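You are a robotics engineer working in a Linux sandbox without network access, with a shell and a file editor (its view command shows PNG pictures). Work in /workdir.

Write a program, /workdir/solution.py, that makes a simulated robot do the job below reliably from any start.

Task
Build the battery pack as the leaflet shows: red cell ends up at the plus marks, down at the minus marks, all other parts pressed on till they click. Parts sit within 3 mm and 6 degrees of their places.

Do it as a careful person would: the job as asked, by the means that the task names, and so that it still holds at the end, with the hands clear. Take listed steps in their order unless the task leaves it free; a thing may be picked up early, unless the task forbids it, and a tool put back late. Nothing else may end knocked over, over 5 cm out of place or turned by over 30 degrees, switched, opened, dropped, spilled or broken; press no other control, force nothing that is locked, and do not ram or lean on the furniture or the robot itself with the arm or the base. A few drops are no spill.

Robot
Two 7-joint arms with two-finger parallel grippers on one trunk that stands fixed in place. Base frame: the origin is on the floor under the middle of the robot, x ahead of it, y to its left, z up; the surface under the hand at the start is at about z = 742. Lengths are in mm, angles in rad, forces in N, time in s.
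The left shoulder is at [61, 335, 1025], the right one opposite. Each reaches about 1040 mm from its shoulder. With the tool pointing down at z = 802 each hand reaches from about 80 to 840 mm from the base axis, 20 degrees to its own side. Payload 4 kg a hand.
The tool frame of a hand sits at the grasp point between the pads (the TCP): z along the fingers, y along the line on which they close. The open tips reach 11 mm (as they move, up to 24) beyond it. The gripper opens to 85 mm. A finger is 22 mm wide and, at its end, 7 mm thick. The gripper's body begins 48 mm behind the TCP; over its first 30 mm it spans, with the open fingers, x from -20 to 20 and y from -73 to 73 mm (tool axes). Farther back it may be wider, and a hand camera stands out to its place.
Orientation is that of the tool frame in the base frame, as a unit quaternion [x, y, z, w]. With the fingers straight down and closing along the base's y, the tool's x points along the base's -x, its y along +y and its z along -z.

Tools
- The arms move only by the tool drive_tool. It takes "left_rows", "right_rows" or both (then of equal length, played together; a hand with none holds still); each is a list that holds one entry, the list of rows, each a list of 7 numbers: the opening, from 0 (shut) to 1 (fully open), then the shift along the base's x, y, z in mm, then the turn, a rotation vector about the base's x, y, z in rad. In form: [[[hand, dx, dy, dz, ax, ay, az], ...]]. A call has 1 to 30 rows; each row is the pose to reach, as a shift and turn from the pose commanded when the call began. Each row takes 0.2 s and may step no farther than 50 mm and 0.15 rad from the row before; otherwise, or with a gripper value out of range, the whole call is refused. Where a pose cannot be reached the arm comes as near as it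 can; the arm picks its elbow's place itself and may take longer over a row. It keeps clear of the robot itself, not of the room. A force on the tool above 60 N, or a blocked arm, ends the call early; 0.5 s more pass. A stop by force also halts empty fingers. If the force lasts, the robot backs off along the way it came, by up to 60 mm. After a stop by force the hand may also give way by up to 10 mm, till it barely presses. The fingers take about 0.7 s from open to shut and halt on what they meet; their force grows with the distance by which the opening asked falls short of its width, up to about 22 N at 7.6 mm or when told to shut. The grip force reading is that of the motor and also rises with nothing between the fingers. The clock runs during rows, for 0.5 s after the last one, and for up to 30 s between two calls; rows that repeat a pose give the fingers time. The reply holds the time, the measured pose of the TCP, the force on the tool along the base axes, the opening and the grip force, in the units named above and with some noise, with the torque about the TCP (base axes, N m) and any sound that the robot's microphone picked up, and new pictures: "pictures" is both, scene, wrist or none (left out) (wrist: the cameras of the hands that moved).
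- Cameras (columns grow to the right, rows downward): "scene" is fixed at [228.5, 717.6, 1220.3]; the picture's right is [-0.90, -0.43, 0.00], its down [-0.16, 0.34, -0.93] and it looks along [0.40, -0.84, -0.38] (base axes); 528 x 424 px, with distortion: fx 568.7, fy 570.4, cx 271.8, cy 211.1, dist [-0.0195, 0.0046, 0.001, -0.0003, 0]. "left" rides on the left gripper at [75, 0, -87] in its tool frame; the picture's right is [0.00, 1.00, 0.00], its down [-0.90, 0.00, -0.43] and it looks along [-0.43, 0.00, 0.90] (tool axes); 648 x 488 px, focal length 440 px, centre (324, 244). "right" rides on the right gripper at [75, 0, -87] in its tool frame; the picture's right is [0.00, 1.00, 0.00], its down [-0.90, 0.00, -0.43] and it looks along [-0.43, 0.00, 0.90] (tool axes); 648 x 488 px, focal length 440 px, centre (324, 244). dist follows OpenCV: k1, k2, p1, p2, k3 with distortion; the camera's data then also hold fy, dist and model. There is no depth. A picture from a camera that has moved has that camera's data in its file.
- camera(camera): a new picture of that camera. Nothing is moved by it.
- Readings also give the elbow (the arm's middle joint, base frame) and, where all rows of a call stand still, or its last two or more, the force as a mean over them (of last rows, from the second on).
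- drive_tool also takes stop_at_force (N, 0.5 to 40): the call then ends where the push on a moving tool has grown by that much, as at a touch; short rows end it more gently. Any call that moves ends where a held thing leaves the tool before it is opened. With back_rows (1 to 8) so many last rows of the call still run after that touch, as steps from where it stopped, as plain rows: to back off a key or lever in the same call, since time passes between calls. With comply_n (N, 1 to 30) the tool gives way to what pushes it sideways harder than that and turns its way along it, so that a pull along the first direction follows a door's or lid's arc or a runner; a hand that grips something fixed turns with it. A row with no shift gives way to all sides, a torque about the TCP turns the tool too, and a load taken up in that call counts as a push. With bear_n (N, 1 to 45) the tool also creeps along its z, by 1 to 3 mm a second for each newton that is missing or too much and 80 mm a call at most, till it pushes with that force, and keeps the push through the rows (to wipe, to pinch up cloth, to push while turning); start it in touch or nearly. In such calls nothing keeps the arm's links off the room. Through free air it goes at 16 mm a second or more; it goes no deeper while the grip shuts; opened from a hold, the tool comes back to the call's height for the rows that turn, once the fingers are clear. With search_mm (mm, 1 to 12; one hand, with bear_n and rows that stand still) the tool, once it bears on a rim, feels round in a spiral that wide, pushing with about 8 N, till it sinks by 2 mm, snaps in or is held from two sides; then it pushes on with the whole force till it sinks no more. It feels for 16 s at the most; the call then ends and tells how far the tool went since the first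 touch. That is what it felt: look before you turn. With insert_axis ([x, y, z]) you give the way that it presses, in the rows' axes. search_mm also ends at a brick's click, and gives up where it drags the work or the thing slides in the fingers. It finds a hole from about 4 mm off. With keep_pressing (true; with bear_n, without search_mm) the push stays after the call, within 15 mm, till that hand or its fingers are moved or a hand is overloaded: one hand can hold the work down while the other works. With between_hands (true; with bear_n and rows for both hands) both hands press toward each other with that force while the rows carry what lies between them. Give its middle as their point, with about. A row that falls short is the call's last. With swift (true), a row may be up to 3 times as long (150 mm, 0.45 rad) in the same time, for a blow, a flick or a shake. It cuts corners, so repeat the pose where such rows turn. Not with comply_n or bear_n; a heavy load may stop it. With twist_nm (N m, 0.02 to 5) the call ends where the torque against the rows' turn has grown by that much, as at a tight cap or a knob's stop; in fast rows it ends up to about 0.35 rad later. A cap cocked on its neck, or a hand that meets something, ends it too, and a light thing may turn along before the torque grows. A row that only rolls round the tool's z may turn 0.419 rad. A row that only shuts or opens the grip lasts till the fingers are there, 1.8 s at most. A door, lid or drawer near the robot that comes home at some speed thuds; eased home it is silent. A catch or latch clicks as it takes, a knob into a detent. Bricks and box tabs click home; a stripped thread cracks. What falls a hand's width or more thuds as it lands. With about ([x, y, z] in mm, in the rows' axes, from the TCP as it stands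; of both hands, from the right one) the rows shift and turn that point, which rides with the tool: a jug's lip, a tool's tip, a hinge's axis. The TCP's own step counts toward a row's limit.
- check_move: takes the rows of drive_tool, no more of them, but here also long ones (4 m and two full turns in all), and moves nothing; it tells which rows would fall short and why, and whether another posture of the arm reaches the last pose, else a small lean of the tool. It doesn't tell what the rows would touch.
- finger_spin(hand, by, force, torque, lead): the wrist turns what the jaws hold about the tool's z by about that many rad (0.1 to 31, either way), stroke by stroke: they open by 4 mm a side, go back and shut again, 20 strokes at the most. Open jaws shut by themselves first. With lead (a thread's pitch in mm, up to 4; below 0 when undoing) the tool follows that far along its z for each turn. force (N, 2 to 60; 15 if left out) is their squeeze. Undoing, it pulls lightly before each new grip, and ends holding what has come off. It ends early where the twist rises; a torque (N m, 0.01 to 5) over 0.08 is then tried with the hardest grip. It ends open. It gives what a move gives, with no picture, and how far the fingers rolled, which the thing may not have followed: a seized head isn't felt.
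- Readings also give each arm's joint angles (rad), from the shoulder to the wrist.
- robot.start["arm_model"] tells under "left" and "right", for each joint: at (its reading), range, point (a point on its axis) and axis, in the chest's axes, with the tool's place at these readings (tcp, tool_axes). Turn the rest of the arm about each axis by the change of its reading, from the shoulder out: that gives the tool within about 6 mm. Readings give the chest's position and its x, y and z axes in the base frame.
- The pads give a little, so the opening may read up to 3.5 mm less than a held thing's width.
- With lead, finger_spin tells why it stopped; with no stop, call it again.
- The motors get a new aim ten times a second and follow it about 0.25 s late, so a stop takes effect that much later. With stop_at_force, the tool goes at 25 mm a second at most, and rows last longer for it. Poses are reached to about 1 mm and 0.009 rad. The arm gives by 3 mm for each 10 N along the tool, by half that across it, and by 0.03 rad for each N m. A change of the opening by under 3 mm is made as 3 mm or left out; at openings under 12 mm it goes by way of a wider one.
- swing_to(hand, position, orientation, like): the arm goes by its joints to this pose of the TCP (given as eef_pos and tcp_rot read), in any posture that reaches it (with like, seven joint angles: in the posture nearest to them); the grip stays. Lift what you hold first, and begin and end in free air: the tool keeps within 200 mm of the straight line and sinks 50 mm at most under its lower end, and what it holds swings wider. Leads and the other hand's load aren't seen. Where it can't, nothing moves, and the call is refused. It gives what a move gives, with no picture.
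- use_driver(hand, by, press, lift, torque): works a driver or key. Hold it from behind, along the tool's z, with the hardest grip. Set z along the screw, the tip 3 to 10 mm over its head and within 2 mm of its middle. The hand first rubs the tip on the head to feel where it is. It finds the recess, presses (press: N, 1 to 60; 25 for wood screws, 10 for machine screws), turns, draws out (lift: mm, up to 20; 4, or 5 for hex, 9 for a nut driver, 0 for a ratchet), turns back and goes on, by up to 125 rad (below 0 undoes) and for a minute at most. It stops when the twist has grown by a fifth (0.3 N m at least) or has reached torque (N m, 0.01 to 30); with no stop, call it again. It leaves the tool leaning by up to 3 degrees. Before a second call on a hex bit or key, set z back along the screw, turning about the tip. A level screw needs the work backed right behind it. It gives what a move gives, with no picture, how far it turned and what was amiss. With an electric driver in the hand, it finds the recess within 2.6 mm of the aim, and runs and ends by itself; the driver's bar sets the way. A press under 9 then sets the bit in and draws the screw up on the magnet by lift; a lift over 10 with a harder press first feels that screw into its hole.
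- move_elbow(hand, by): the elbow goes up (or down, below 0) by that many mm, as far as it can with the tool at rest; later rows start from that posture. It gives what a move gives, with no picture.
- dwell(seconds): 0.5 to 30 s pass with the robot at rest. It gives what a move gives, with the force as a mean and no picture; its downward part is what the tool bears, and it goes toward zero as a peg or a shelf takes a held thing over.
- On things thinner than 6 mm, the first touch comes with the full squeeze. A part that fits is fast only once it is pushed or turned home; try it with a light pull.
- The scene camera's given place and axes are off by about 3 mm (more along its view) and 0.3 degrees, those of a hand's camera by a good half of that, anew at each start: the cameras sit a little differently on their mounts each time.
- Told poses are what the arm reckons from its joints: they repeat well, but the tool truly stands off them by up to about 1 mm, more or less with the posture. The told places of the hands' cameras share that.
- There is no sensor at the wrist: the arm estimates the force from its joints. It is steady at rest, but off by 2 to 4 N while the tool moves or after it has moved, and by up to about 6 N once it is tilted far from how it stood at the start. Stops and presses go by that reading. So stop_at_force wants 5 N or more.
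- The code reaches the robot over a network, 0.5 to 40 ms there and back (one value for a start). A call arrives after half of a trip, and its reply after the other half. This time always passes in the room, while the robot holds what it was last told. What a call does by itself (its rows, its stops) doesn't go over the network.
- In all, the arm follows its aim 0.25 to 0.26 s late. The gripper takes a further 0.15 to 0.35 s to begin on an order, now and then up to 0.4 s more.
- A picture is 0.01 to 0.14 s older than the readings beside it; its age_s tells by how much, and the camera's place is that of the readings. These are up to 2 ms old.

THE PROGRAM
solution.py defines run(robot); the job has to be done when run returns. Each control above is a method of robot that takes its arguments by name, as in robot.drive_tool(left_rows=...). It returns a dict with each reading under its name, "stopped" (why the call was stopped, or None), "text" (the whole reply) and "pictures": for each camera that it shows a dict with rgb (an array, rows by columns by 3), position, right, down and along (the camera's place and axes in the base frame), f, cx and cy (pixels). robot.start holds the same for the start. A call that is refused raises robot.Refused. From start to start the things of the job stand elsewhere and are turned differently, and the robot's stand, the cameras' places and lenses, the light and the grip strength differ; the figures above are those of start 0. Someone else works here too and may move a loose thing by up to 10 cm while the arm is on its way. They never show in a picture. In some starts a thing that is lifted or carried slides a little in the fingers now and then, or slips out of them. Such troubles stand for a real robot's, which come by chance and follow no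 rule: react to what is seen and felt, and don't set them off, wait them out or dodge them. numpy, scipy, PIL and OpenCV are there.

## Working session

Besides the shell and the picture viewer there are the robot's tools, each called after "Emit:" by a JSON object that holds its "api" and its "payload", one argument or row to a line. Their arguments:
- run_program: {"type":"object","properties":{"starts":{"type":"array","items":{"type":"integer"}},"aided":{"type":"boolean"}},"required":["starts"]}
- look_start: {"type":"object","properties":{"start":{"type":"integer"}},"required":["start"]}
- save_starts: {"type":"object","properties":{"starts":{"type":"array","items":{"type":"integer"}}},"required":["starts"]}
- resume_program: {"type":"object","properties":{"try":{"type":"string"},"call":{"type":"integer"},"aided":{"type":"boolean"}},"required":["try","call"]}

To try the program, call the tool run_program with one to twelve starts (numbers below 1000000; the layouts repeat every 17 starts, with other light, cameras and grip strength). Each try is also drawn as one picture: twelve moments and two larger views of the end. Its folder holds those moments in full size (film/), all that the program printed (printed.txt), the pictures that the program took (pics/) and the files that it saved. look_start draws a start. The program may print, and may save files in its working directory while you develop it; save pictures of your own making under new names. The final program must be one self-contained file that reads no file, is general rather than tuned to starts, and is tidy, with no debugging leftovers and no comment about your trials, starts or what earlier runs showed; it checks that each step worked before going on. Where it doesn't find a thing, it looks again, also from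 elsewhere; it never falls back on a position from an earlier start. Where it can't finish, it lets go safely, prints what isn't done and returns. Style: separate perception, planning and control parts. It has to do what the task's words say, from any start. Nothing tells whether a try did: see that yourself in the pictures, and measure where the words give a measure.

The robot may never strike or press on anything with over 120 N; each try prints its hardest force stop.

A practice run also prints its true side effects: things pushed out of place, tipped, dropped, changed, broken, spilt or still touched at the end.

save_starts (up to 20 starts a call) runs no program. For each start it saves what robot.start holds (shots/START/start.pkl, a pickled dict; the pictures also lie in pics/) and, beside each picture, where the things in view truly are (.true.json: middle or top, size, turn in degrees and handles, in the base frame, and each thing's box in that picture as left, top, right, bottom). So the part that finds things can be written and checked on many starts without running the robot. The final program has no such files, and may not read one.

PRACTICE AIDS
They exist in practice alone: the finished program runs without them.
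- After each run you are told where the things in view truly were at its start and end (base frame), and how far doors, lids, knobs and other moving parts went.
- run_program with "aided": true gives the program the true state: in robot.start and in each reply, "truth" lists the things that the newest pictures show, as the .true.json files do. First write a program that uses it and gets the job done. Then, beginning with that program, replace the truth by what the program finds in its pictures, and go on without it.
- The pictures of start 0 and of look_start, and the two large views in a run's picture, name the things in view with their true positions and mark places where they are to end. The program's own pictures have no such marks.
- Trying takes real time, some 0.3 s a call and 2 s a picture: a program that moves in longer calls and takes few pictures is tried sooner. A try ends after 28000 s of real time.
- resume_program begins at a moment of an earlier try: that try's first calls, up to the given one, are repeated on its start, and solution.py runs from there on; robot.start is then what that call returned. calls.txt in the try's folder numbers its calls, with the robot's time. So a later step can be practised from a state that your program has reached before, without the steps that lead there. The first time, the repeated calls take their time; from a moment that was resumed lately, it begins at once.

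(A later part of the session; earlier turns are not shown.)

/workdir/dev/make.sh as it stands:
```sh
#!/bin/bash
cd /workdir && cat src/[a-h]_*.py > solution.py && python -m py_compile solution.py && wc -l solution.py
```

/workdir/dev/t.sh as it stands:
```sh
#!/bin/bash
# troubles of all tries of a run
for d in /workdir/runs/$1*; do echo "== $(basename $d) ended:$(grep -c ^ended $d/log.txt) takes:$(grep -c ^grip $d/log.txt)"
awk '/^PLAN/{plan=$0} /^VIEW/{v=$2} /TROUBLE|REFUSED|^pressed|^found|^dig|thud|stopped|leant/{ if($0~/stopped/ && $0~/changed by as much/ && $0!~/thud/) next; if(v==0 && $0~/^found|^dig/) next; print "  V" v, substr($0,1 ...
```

Emit:
{"api": "run_program", "payload": {
  "starts": [631,632,633,634,635,636,637,638,639,642],
  "aided": true
}}

```text
start 631: the program ran to its end; ended at 583 s after 299 calls; force stops 0; side effects: none; picture: runs/056_start631/film.png
truly, at the start (base frame, mm): battery pack base middle [672.0, -180.0, 783.0], turned -90.0 degrees; teal battery cell middle [587.0, -87.0, 777.0], turned 118.0 degrees; teal battery cell middle [648.0, 78.0, 781.0], turned -88.0 degrees; teal battery cell middle [687.0, 79.0, 781.0], turned -88.0 degrees; teal battery cell middle [757.0, 35.0, 777.0], turned -149.0 degrees; teal battery cell middle [626.0, 125.0, 781.0], turned -88.0 degrees; teal battery cell middle [666.0, 126.0, 781.0], turned -88.0 degrees; teal battery cell middle [802.0, 103.0, 777.0], turned -14.0 degrees; upper cell holder middle [773.0, -130.0, 751.0], turned -81.0 degrees; blue cell link middle [449.0, -233.0, 751.0], turned 109.0 degrees; blue cell link middle [509.0, -109.0, 751.0], turned -17.0 degrees; blue cell link middle [590.0, -354.0, 753.0], turned 135.0 degrees;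 red terminal cap middle [595.0, -138.0, 756.0], turned -54.0 degrees; green protection module middle [698.0, -442.0, 752.0], turned 123.0 degrees; orange blade fuse middle [617.0, -443.0, 747.0], turned -55.0 degrees; white spacer bar middle [633.0, 236.0, 754.0], turned -93.0 degrees
truly, at the end (base frame, mm): battery pack base middle [673.0, -180.0, 783.0], turned -90.0 degrees; teal battery cell middle [673.0, -102.0, 782.0], turned 52.0 degrees; teal battery cell middle [673.0, -153.0, 782.0], turned -156.0 degrees; teal battery cell middle [673.0, -127.0, 782.0], turned -35.0 degrees; upper cell holder middle [673.0, -179.0, 818.0], turned -90.0 degrees; blue cell link middle [673.0, -140.0, 829.0], turned 90.0 degrees; blue cell link middle [673.0, -192.0, 829.0], turned -90.0 degrees; blue cell link middle [673.0, -244.0, 829.0], turned 90.0 degrees; red terminal cap middle [672.0, -101.0, 832.0], turned -116.0 degrees; green protection module middle [673.0, -337.0, 763.0], turned -90.0 degrees; orange blade fuse middle [672.0, -29.0, 766.0], turned 90.0 degrees
The battery pack is built.

start 632: the program ran to its end; ended at 768 s after 390 calls; force stops 0; side effects: none; picture: runs/056_start632/film.png
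truly, at the start (base frame, mm): battery pack base middle [561.0, -113.0, 783.0], turned -95.0 degrees; teal battery cell middle [579.0, 104.0, 777.0], turned 121.0 degrees; teal battery cell middle [568.0, 191.0, 781.0], turned -94.0 degrees; teal battery cell middle [608.0, 189.0, 781.0], turned -94.0 degrees; teal battery cell middle [759.0, 193.0, 777.0], turned -148.0 degrees; teal battery cell middle [551.0, 240.0, 781.0], turned -94.0 degrees; teal battery cell middle [591.0, 238.0, 781.0], turned -94.0 degrees; teal battery cell middle [662.0, 238.0, 781.0], turned 35.0 degrees; upper cell holder middle [685.0, 3.0, 751.0], turned -87.0 degrees; blue cell link middle [387.0, -30.0, 751.0], turned -56.0 degrees; blue cell link middle [569.0, -378.0, 753.0], turned -2.0 degrees; blue cell link middle [810.0, -366.0, 753.0], turned 85.0 degrees; red terminal cap middle [477.0, -162.0, 756.0], turned 128.0 degrees; green protection module middle [411.0, -344.0, 750.0], turned 149.0 degrees; orange blade fuse middle [362.0, -206.0, 745.0], turned -23.0 degrees; fuse stand middle [673.0, -227.0, 750.0], turned 0.0 degrees
truly, at the end (base frame, mm): battery pack base middle [561.0, -113.0, 783.0], turned -95.0 degrees; teal battery cell middle [568.0, -34.0, 782.0], turned 159.0 degrees; teal battery cell middle [554.0, -189.0, 782.0], turned -153.0 degrees; teal battery cell middle [566.0, -61.0, 782.0], turned -116.0 degrees; teal battery cell middle [559.0, -138.0, 782.0], turned -179.0 degrees; teal battery cell middle [556.0, -164.0, 782.0], turned -116.0 degrees; teal battery cell middle [561.0, -111.0, 782.0], turned -37.0 degrees; teal battery cell middle [563.0, -86.0, 782.0], turned 9.0 degrees; upper cell holder middle [561.0, -112.0, 818.0], turned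 -95.0 degrees; blue cell link middle [565.0, -73.0, 829.0], turned -95.0 degrees; blue cell link middle [560.0, -125.0, 829.0], turned 85.0 degrees; blue cell link middle [555.0, -177.0, 829.0], turned 85.0 degrees; red terminal cap middle [568.0, -34.0, 832.0], turned 98.0 degrees; green protection module middle [546.0, -269.0, 763.0], turned -95.0 degrees; orange blade fuse middle [575.0, 37.0, 766.0], turned 85.0 degrees
Setback with cell 4 (red end down): the cell slipped out of the hand.
Setback with the link on cells 6 and 7: the link slipped out of the hand.
Setback with the module: the fingers missed the module.
The battery pack is built.

start 633: the program ran to its end; ended at 571 s after 289 calls; force stops 0; side effects: none; picture: runs/056_start633/film.png
truly, at the start (base frame, mm): battery pack base middle [615.0, -113.0, 783.0], turned -92.0 degrees; teal battery cell middle [443.0, 7.0, 775.0], turned 104.0 degrees; teal battery cell middle [620.0, 120.0, 781.0], turned -93.0 degrees; teal battery cell middle [660.0, 118.0, 781.0], turned -93.0 degrees; teal battery cell middle [700.0, 116.0, 781.0], turned -93.0 degrees; teal battery cell middle [602.0, 169.0, 781.0], turned -93.0 degrees; teal battery cell middle [642.0, 167.0, 781.0], turned -93.0 degrees; teal battery cell middle [725.0, 254.0, 777.0], turned -48.0 degrees; upper cell holder middle [732.0, -60.0, 751.0], turned -96.0 degrees; blue cell link middle [430.0, -162.0, 751.0], turned 168.0 degrees; blue cell link middle [373.0, -231.0, 751.0], turned 130.0 degrees; blue cell link middle [642.0, -343.0, 753.0], turned 100.0 degrees; red terminal cap middle [542.0, -199.0, 756.0], turned -69.0 degrees; green protection module middle [562.0, -376.0, 752.0], turned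 -14.0 degrees; orange blade fuse middle [461.0, -289.0, 745.0], turned -77.0 degrees; white spacer bar middle [583.0, 286.0, 754.0], turned -93.0 degrees
truly, at the end (base frame, mm): battery pack base middle [616.0, -113.0, 783.0], turned -92.0 degrees; teal battery cell middle [618.0, -34.0, 782.0], turned 27.0 degrees; teal battery cell middle [616.0, -86.0, 782.0], turned -106.0 degrees; teal battery cell middle [617.0, -60.0, 782.0], turned -102.0 degrees; teal battery cell middle [615.0, -138.0, 782.0], turned -124.0 degrees; teal battery cell middle [616.0, -111.0, 782.0], turned -138.0 degrees; teal battery cell middle [614.0, -164.0, 782.0], turned -53.0 degrees; teal battery cell middle [614.0, -190.0, 782.0], turned -86.0 degrees; upper cell holder middle [616.0, -112.0, 818.0], turned -92.0 degrees; blue cell link middle [614.0, -177.0, 829.0], turned 88.0 degrees; blue cell link middle [615.0, -125.0, 829.0], turned 88.0 degrees; blue cell link middle [617.0, -73.0, 829.0], turned 88.0 degrees; red terminal cap middle [618.0, -34.0, 832.0], turned -110.0 degrees; green protection module middle [611.0, -270.0, 763.0], turned -92.0 degrees; orange blade fuse middle [620.0, 38.0, 766.0], turned 88.0 degrees
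The battery pack is built.

start 634: the program ran to its end; ended at 688 s after 351 calls; force stops 0; side effects: none; picture: runs/056_start634/film.png
truly, at the start (base frame, mm): battery pack base middle [352.0, 29.0, 781.0], turned -85.0 degrees; teal battery cell middle [512.0, 22.0, 777.0], turned -100.0 degrees; teal battery cell middle [553.0, 167.0, 781.0], turned -90.0 degrees; teal battery cell middle [593.0, 167.0, 781.0], turned -90.0 degrees; teal battery cell middle [558.0, 87.0, 777.0], turned -45.0 degrees; teal battery cell middle [533.0, 215.0, 781.0], turned -90.0 degrees; teal battery cell middle [573.0, 215.0, 781.0], turned -90.0 degrees; teal battery cell middle [736.0, 172.0, 777.0], turned -6.0 degrees; upper cell holder middle [659.0, 8.0, 751.0], turned -93.0 degrees; blue cell link middle [420.0, -202.0, 751.0], turned -131.0 degrees; blue cell link middle [544.0, -146.0, 753.0], turned -23.0 degrees; blue cell link middle [549.0, -90.0, 753.0], turned 4.0 degrees; red terminal cap middle [511.0, -348.0, 756.0], turned -70.0 degrees; green protection module middle [444.0, -280.0, 751.0], turned 56.0 degrees; orange blade fuse middle [572.0, -247.0, 748.0], turned 17.0 degrees; fuse stand middle [604.0, -299.0, 750.0], turned 25.0 degrees
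truly, at the end (base frame, mm): battery pack base middle [352.0, 30.0, 781.0], turned -85.0 degrees; teal battery cell middle [349.0, 57.0, 780.0], turned -100.0 degrees; teal battery cell middle [346.0, 83.0, 780.0], turned -127.0 degrees; teal battery cell middle [344.0, 109.0, 780.0], turned 15.0 degrees; upper cell holder middle [352.0, 31.0, 816.0], turned -85.0 degrees; blue cell link middle [358.0, -34.0, 827.0], turned -85.0 degrees; blue cell link middle [353.0, 18.0, 827.0], turned -85.0 degrees; blue cell link middle [348.0, 70.0, 827.0], turned 95.0 degrees; red terminal cap middle [344.0, 108.0, 830.0], turned -78.0 degrees; green protection module middle [367.0, -127.0, 761.0], turned -85.0 degrees; orange blade fuse middle [338.0, 180.0, 764.0], turned -83.0 degrees
Setback with cell 7 (red end up): the cell slipped out of the hand.
Setback with cell 4 (red end down): the cell slipped out of the hand.
Setback with cell 6 (red end down): the cell slipped out of the hand.
The battery pack is built.

start 635: the program ran to its end; ended at 635 s after 312 calls; force stops 0; side effects: none; picture: runs/056_start635/film.png
truly, at the start (base frame, mm): battery pack base middle [388.0, -23.0, 783.0], turned -113.0 degrees; teal battery cell middle [527.0, 184.0, 781.0], turned -88.0 degrees; teal battery cell middle [576.0, 111.0, 752.0], turned -177.0 degrees; teal battery cell middle [607.0, 186.0, 781.0], turned -88.0 degrees; teal battery cell middle [713.0, 87.0, 777.0], turned 75.0 degrees; teal battery cell middle [546.0, 232.0, 781.0], turned -88.0 degrees; teal battery cell middle [586.0, 233.0, 781.0], turned -88.0 degrees; teal battery cell middle [720.0, 202.0, 777.0], turned -87.0 degrees; upper cell holder middle [668.0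, -21.0, 751.0], turned -90.0 degrees; blue cell link middle [417.0, -260.0, 751.0], turned 5.0 degrees; blue cell link middle [582.0, -48.0, 753.0], turned -29.0 degrees; blue cell link middle [781.0, -334.0, 753.0], turned -160.0 degrees; red terminal cap middle [617.0, -306.0, 756.0], turned 173.0 degrees; green protection module middle [558.0, -303.0, 752.0], turned 4.0 degrees; orange blade fuse middle [568.0, -201.0, 747.0], turned -137.0 degrees; cell rack middle [587.0, 209.0, 752.0], turned 2.0 degrees
truly, at the end (base frame, mm): battery pack base middle [389.0, -23.0, 783.0], turned -113.0 degrees; teal battery cell middle [420.0, 51.0, 782.0], turned -67.0 degrees; teal battery cell middle [359.0, -94.0, 781.0], turned -11.0 degrees; teal battery cell middle [409.0, 27.0, 781.0], turned -69.0 degrees; teal battery cell middle [380.0, -46.0, 781.0], turned 55.0 degrees; teal battery cell middle [369.0, -70.0, 781.0], turned -126.0 degrees; teal battery cell middle [389.0, -22.0, 781.0], turned -165.0 degrees; teal battery cell middle [399.0, 3.0, 781.0], turned -122.0 degrees; upper cell holder middle [389.0, -22.0, 817.0], turned -113.0 degrees; blue cell link middle [404.0, 14.0, 828.0], turned 67.0 degrees; blue cell link middle [384.0, -34.0, 828.0], turned 67.0 degrees; blue cell link middle [364.0, -82.0, 827.0], turned -113.0 degrees; red terminal cap middle [419.0, 50.0, 831.0], turned 179.0 degrees; green protection module middle [329.0, -167.0, 761.0], turned -113.0 degrees; orange blade fuse middle [447.0, 116.0, 766.0], turned -112.0 degrees
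Setback with cell 7 (red end up): the fingers missed the cell.
The battery pack is built.

start 636: the program ran to its end; ended at 678 s after 338 calls; force stops 0; side effects: none; picture: runs/056_start636/film.png
truly, at the start (base frame, mm): battery pack base middle [585.0, -189.0, 783.0], turned -91.0 degrees; teal battery cell middle [300.0, -46.0, 775.0], turned 148.0 degrees; teal battery cell middle [553.0, 67.0, 781.0], turned -90.0 degrees; teal battery cell middle [593.0, 67.0, 781.0], turned -90.0 degrees; teal battery cell middle [643.0, 25.0, 777.0], turned 4.0 degrees; teal battery cell middle [533.0, 115.0, 781.0], turned -90.0 degrees; teal battery cell middle [573.0, 115.0, 781.0], turned -90.0 degrees; teal battery cell middle [659.0, 178.0, 777.0], turned -107.0 degrees; upper cell holder middle [684.0, -138.0, 751.0], turned -91.0 degrees; blue cell link middle [690.0, -473.0, 753.0], turned 62.0 degrees; blue cell link middle [482.0, -483.0, 753.0], turned 90.0 degrees; blue cell link middle [557.0, -468.0, 753.0], turned 89.0 degrees; red terminal cap middle [626.0, -476.0, 756.0], turned 77.0 degrees; green protection module middle [490.0, -158.0, 752.0], turned 163.0 degrees; orange blade fuse middle [812.0, -471.0, 747.0], turned 45.0 degrees; fuse stand middle [673.0, -327.0, 750.0], turned 0.0 degrees
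truly, at the end (base frame, mm): battery pack base middle [586.0, -189.0, 783.0], turned -91.0 degrees; teal battery cell middle [586.0, -214.0, 782.0], turned -32.0 degrees; teal battery cell middle [587.0, -111.0, 782.0], turned -143.0 degrees; teal battery cell middle [586.0, -137.0, 782.0], turned -147.0 degrees; teal battery cell middle [586.0, -163.0, 782.0], turned -7.0 degrees; teal battery cell middle [586.0, -188.0, 782.0], turned -151.0 degrees; teal battery cell middle [585.0, -241.0, 782.0], turned -116.0 degrees; teal battery cell middle [585.0, -266.0, 782.0], turned 101.0 degrees; upper cell holder middle [586.0, -188.0, 818.0], turned -91.0 degrees; blue cell link middle [586.0, -149.0, 829.0], turned 89.0 degrees; blue cell link middle [585.0, -253.0, 829.0], turned 89.0 degrees; blue cell link middle [585.0, -201.0, 829.0], turned 89.0 degrees; red terminal cap middle [586.0, -110.0, 832.0], turned 78.0 degrees; green protection module middle [584.0, -346.0, 763.0], turned -91.0 degrees; orange blade fuse middle [587.0, -38.0, 766.0], turned 88.0 degrees
Setback with cell 1 (red end up): the cell slipped out of the hand.
Setback with cell 5 (red end up): the cell slipped out of the hand.
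The battery pack is built.

start 637: the program ran to its end; ended at 727 s after 338 calls; force stops 0; side effects: none; picture: runs/056_start637/film.png
truly, at the start (base frame, mm): battery pack base middle [568.0, -172.0, 783.0], turned -90.0 degrees; teal battery cell middle [496.0, 7.0, 777.0], turned -129.0 degrees; teal battery cell middle [561.0, 64.0, 781.0], turned -92.0 degrees; teal battery cell middle [601.0, 63.0, 781.0], turned -92.0 degrees; teal battery cell middle [700.0, 47.0, 766.0], turned -125.0 degrees; teal battery cell middle [543.0, 113.0, 781.0], turned -92.0 degrees; teal battery cell middle [583.0, 111.0, 781.0], turned -92.0 degrees; teal battery cell middle [713.0, 105.0, 752.0], turned 85.0 degrees; upper cell holder middle [371.0, -83.0, 750.0], turned -4.0 degrees; blue cell link middle [682.0, -496.0, 753.0], turned 24.0 degrees; blue cell link middle [404.0, -212.0, 751.0], turned -168.0 degrees; blue cell link middle [521.0, -438.0, 753.0], turned 57.0 degrees; red terminal cap middle [411.0, -384.0, 754.0], turned -4.0 degrees; green protection module middle [637.0, -428.0, 752.0], turned 47.0 degrees; orange blade fuse middle [496.0, -359.0, 747.0], turned -50.0 degrees; bus tap base middle [548.0, 499.0, 782.0], turned -90.0 degrees
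truly, at the end (base frame, mm): battery pack base middle [568.0, -172.0, 783.0], turned -90.0 degrees; teal battery cell middle [569.0, -92.0, 782.0], turned -68.0 degrees; teal battery cell middle [569.0, -145.0, 782.0], turned -107.0 degrees; teal battery cell middle [568.0, -171.0, 782.0], turned -103.0 degrees; teal battery cell middle [568.0, -249.0, 782.0], turned 124.0 degrees; teal battery cell middle [568.0, -119.0, 782.0], turned -153.0 degrees; teal battery cell middle [568.0, -223.0, 782.0], turned -114.0 degrees; teal battery cell middle [568.0, -196.0, 782.0], turned -56.0 degrees; upper cell holder middle [568.0, -171.0, 818.0], turned -90.0 degrees; blue cell link middle [568.0, -236.0, 829.0], turned 90.0 degrees; blue cell link middle [568.0, -184.0, 829.0], turned -90.0 degrees; blue cell link middle [568.0, -132.0, 829.0], turned 90.0 degrees; red terminal cap middle [569.0, -93.0, 832.0], turned 24.0 degrees; green protection module middle [569.0, -329.0, 763.0], turned -90.0 degrees; orange blade fuse middle [568.0, -21.0, 766.0], turned 90.0 degrees
Setback with the module: the fingers missed the module.
The battery pack is built.

start 638: the program ran to its end; ended at 576 s after 283 calls; force stops 0; side effects: none; picture: runs/056_start638/film.png
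truly, at the start (base frame, mm): battery pack base middle [397.0, -73.0, 783.0], turned -19.0 degrees; teal battery cell middle [583.0, 61.0, 777.0], turned -97.0 degrees; teal battery cell middle [556.0, 187.0, 781.0], turned -89.0 degrees; teal battery cell middle [596.0, 187.0, 781.0], turned -89.0 degrees; teal battery cell middle [703.0, 184.0, 752.0], turned 95.0 degrees; teal battery cell middle [535.0, 235.0, 781.0], turned -89.0 degrees; teal battery cell middle [575.0, 235.0, 781.0], turned -89.0 degrees; teal battery cell middle [646.0, 234.0, 781.0], turned 146.0 degrees; upper cell holder middle [634.0, -11.0, 751.0], turned -93.0 degrees; blue cell link middle [750.0, -314.0, 753.0], turned 90.0 degrees; blue cell link middle [396.0, -237.0, 751.0], turned 169.0 degrees; blue cell link middle [467.0, -297.0, 753.0], turned -45.0 degrees; red terminal cap middle [580.0, -347.0, 756.0], turned 111.0 degrees; green protection module middle [833.0, -301.0, 752.0], turned -85.0 degrees; orange blade fuse middle [627.0, -192.0, 747.0], turned -40.0 degrees; cell rack middle [576.0, 211.0, 752.0], turned 1.0 degrees
truly, at the end (base frame, mm): battery pack base middle [397.0, -74.0, 783.0], turned -19.0 degrees; teal battery cell middle [323.0, -49.0, 781.0], turned -108.0 degrees; teal battery cell middle [420.0, -82.0, 781.0], turned -118.0 degrees; teal battery cell middle [347.0, -57.0, 781.0], turned -158.0 degrees; teal battery cell middle [470.0, -99.0, 782.0], turned 128.0 degrees; teal battery cell middle [396.0, -74.0, 781.0], turned -132.0 degrees; teal battery cell middle [445.0, -91.0, 781.0], turned -126.0 degrees; teal battery cell middle [372.0, -65.0, 781.0], turned 98.0 degrees; upper cell holder middle [396.0, -74.0, 817.0], turned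 -19.0 degrees; blue cell link middle [458.0, -95.0, 828.0], turned 161.0 degrees; blue cell link middle [408.0, -78.0, 828.0], turned 161.0 degrees; blue cell link middle [359.0, -61.0, 828.0], turned -19.0 degrees; green protection module middle [546.0, -125.0, 763.0], turned -19.0 degrees; orange blade fuse middle [255.0, -25.0, 764.0], turned -19.0 degrees
The battery pack is built.

start 639: the program ran to its end; ended at 556 s after 289 calls; force stops 0; side effects: none; picture: runs/056_start639/film.png
truly, at the start (base frame, mm): battery pack base middle [545.0, -90.0, 783.0], turned -96.0 degrees; teal battery cell middle [500.0, 147.0, 781.0], turned -89.0 degrees; teal battery cell middle [540.0, 147.0, 781.0], turned -89.0 degrees; teal battery cell middle [580.0, 148.0, 781.0], turned -89.0 degrees; teal battery cell middle [686.0, 163.0, 777.0], turned 154.0 degrees; teal battery cell middle [519.0, 195.0, 781.0], turned -89.0 degrees; teal battery cell middle [559.0, 195.0, 781.0], turned -89.0 degrees; teal battery cell middle [717.0, 247.0, 777.0], turned -22.0 degrees; upper cell holder middle [663.0, -14.0, 751.0], turned -83.0 degrees; blue cell link middle [610.0, -332.0, 753.0], turned 126.0 degrees; blue cell link middle [532.0, -345.0, 753.0], turned -81.0 degrees; blue cell link middle [381.0, -153.0, 751.0], turned -170.0 degrees; red terminal cap middle [421.0, -253.0, 754.0], turned 161.0 degrees; green protection module middle [430.0, 39.0, 750.0], turned -31.0 degrees; orange blade fuse middle [768.0, -308.0, 747.0], turned 75.0 degrees; cell rack middle [559.0, 171.0, 752.0], turned 1.0 degrees
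truly, at the end (base frame, mm): battery pack base middle [546.0, -90.0, 783.0], turned -96.0 degrees; teal battery cell middle [549.0, -63.0, 782.0], turned -106.0 degrees; teal battery cell middle [538.0, -167.0, 782.0], turned -163.0 degrees; teal battery cell middle [551.0, -36.0, 782.0], turned -46.0 degrees; teal battery cell middle [543.0, -115.0, 782.0], turned 120.0 degrees; teal battery cell middle [541.0, -140.0, 782.0], turned -119.0 degrees; teal battery cell middle [546.0, -88.0, 782.0], turned -144.0 degrees; teal battery cell middle [554.0, -11.0, 782.0], turned -1.0 degrees; upper cell holder middle [546.0, -89.0, 818.0], turned -96.0 degrees; blue cell link middle [539.0, -153.0, 829.0], turned 84.0 degrees; blue cell link middle [550.0, -50.0, 829.0], turned -96.0 degrees; blue cell link middle [545.0, -102.0, 829.0], turned -96.0 degrees; red terminal cap middle [554.0, -11.0, 832.0], turned 111.0 degrees; green protection module middle [530.0, -246.0, 763.0], turned -96.0 degrees; orange blade fuse middle [561.0, 61.0, 766.0], turned 84.0 degrees
The battery pack is built.

start 642: the program ran to its end; ended at 678 s after 336 calls; force stops 0; side effects: none; picture: runs/056_start642/film.png
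truly, at the start (base frame, mm): battery pack base middle [492.0, -171.0, 783.0], turned -130.0 degrees; teal battery cell middle [611.0, 70.0, 777.0], turned 97.0 degrees; teal battery cell middle [677.0, -23.0, 777.0], turned -7.0 degrees; teal battery cell middle [693.0, 167.0, 781.0], turned -90.0 degrees; teal battery cell middle [805.0, 151.0, 777.0], turned 118.0 degrees; teal battery cell middle [633.0, 215.0, 781.0], turned -90.0 degrees; teal battery cell middle [673.0, 215.0, 781.0], turned -90.0 degrees; teal battery cell middle [815.0, 227.0, 777.0], turned 53.0 degrees; upper cell holder middle [803.0, -2.0, 751.0], turned 82.0 degrees; blue cell link middle [445.0, -360.0, 751.0], turned -175.0 degrees; blue cell link middle [928.0, -328.0, 753.0], turned 68.0 degrees; blue cell link middle [722.0, -62.0, 753.0], turned -74.0 degrees; red terminal cap middle [771.0, -391.0, 756.0], turned 167.0 degrees; green protection module middle [695.0, -408.0, 752.0], turned 24.0 degrees; orange blade fuse middle [750.0, -322.0, 747.0], turned 35.0 degrees; fuse stand middle [773.0, -227.0, 750.0], turned 0.0 degrees
truly, at the end (base frame, mm): battery pack base middle [493.0, -171.0, 783.0], turned -130.0 degrees; teal battery cell middle [544.0, -111.0, 782.0], turned 108.0 degrees; teal battery cell middle [510.0, -151.0, 781.0], turned -5.0 degrees; teal battery cell middle [527.0, -130.0, 781.0], turned -124.0 degrees; teal battery cell middle [442.0, -230.0, 781.0], turned 10.0 degrees; teal battery cell middle [494.0, -170.0, 781.0], turned -75.0 degrees; teal battery cell middle [460.0, -210.0, 781.0], turned -129.0 degrees; teal battery cell middle [477.0, -190.0, 781.0], turned -75.0 degrees; upper cell holder middle [493.0, -171.0, 817.0], turned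 -130.0 degrees; blue cell link middle [518.0, -141.0, 828.0], turned -130.0 degrees; blue cell link middle [451.0, -220.0, 827.0], turned 50.0 degrees; blue cell link middle [485.0, -181.0, 828.0], turned -130.0 degrees; red terminal cap middle [544.0, -111.0, 831.0], turned 123.0 degrees; green protection module middle [391.0, -291.0, 761.0], turned -130.0 degrees; orange blade fuse middle [590.0, -56.0, 766.0], turned 50.0 degrees
The battery pack is built.
```

```bash
cd /workdir && dev/t.sh 056 | grep -vE "call |TROUBLE" | cut -c1-90; grep -A1 "confirm cap" runs/056_start638/log.txt; python - <<'EOF'
import cv2,glob,numpy as np
ims=[cv2.imread(sorted(glob.glob(f'/workdir/runs/056_start{s}/film/*'))[-1]) for s in (638,631,634)]
print(ims[0].shape)
cv2.imwrite('/workdir/pics/ends.png',np.hstack([cv2.resize(i,(480,int(480*i.shape[0]/i.shape[1]))) for i in ims]))
EOF
```

```text
== 056_start631 ended:14 takes:15
== 056_start632 ended:16 takes:20
 V23 found cell [550. 240. 781.] up [-0. -0. -1.] 
 V46 dig link 11 [582. -112. 826.] 0.22 
 V47 dig link 11 [580. -113. 824.] 0.27 
 V48 dig link 11 [566. -110. 851.] -0.09 
 V55 dig link 12 [640. 94. 753.] 0.77 
 V55 found link [639. 105. 753.] up [0. -1. 0.] 
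 V68 found module [388. -438. 750.] up [0. -0. 1.] 
== 056_start633 ended:14 takes:15
== 056_start634 ended:18 takes:18
 V15 found cell [736. 175. 777.] up [0. -0. 1.] 
 V28 found cell [574. 216. 781.] up [0. -0. -1.] 
 V35 found cell [573. 216. 781.] up [0. -0. -1.] 
== 056_start635 ended:17 takes:16
 V15 found cell [598. 42. 753.] up [-0. 1. 0.] 
== 056_start636 ended:16 takes:18
 V3 found cell [480. -17. 753.] up [-0. 1. -0.] 
 V14 found cell [735. 214. 751.] up [-0. 1. -0.] 
== 056_start637 ended:14 takes:17
 V55 found module [575. -409. 752.] up [-0. -0. 1.] 
== 056_start638 ended:14 takes:15
== 056_start639 ended:14 takes:15
== 056_start642 ended:14 takes:17
confirm cap [-1.3  0.2 -0. ] [1.6 0.8 1.1] found 0.80 len 310
polarity 464 181
(400, 640, 3)
```

View /workdir/pics/ends.png

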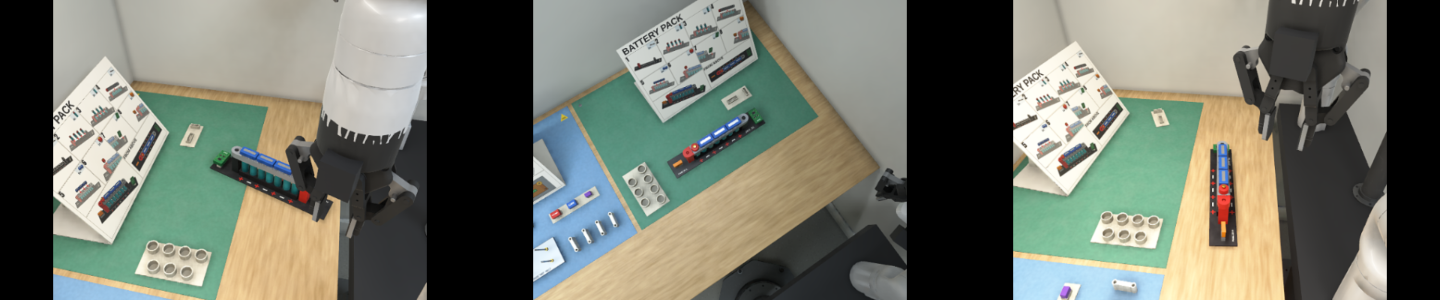

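```bash
cd /workdir; cat dev/stress.py
```

```text
"""python dev/stress.py P KINDS [seed]: appends to solution.py a hook that drops carried parts (practice only)"""
import sys
open('/workdir/solution.py','a').write('''

_hop = Builder.hop
_RNG = []
_DROPS = {}
def hop(self, hand, joints, tool=None, splits=3):
    if not _RNG:
        _RNG.append(np.random.default_rng(int(abs(self.rig.robot.start["left_eef_pos"][0]) * 10) + %s))
    rng = _RNG[0]
    if self.holds(hand) and splits == 3 and tool is not None and self.load.thing.kind.name in %r:
        key = len(self.scene.seated)
        if rng.random() < %s and _DROPS.get(key, 0) < 2:
            _DROPS[key] = _DROPS.get(key, 0) + 1
            now = self.rig.joints(hand)
            _hop(self, hand, now + rng.uniform(0.7, 0.99) * (joints - now))
            LOG('TROUBLE (made) drop at', self.rig.tool(hand)[:3, 3].round())
            self.rig.drive(hand, width=self.load.grip.width + 14)
            self.rig.drive(hand, width=0)
            self.check()
    _hop(self, hand, joints, tool, splits)
Builder.hop = hop
''' % (sys.argv[3] if len(sys.argv)>3 else 0, sys.argv[2].split(','), sys.argv[1]))
```

```bash
cd /workdir && sed -i 's/tool=None, splits=3/tool=None, longest=1.0/; s/splits == 3/longest == 1.0/; s/joints, tool, splits)/joints, tool, longest)/; s/uniform(0.7, 0.99)/uniform(0.3, 0.99)/' dev/stress.py && rm -f runs/0[0-3]*/view*.pkl && dev/make.sh && python dev/stress.py 0.35 cell,holder,link,cap,module,fuse 1 && tail -22 solution.py | head -8
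```

```text
2114 solution.py
        builder.finish()


_hop = Builder.hop
_RNG = []
_DROPS = {}
def hop(self, hand, joints, tool=None, longest=1.0):
    if not _RNG:
```

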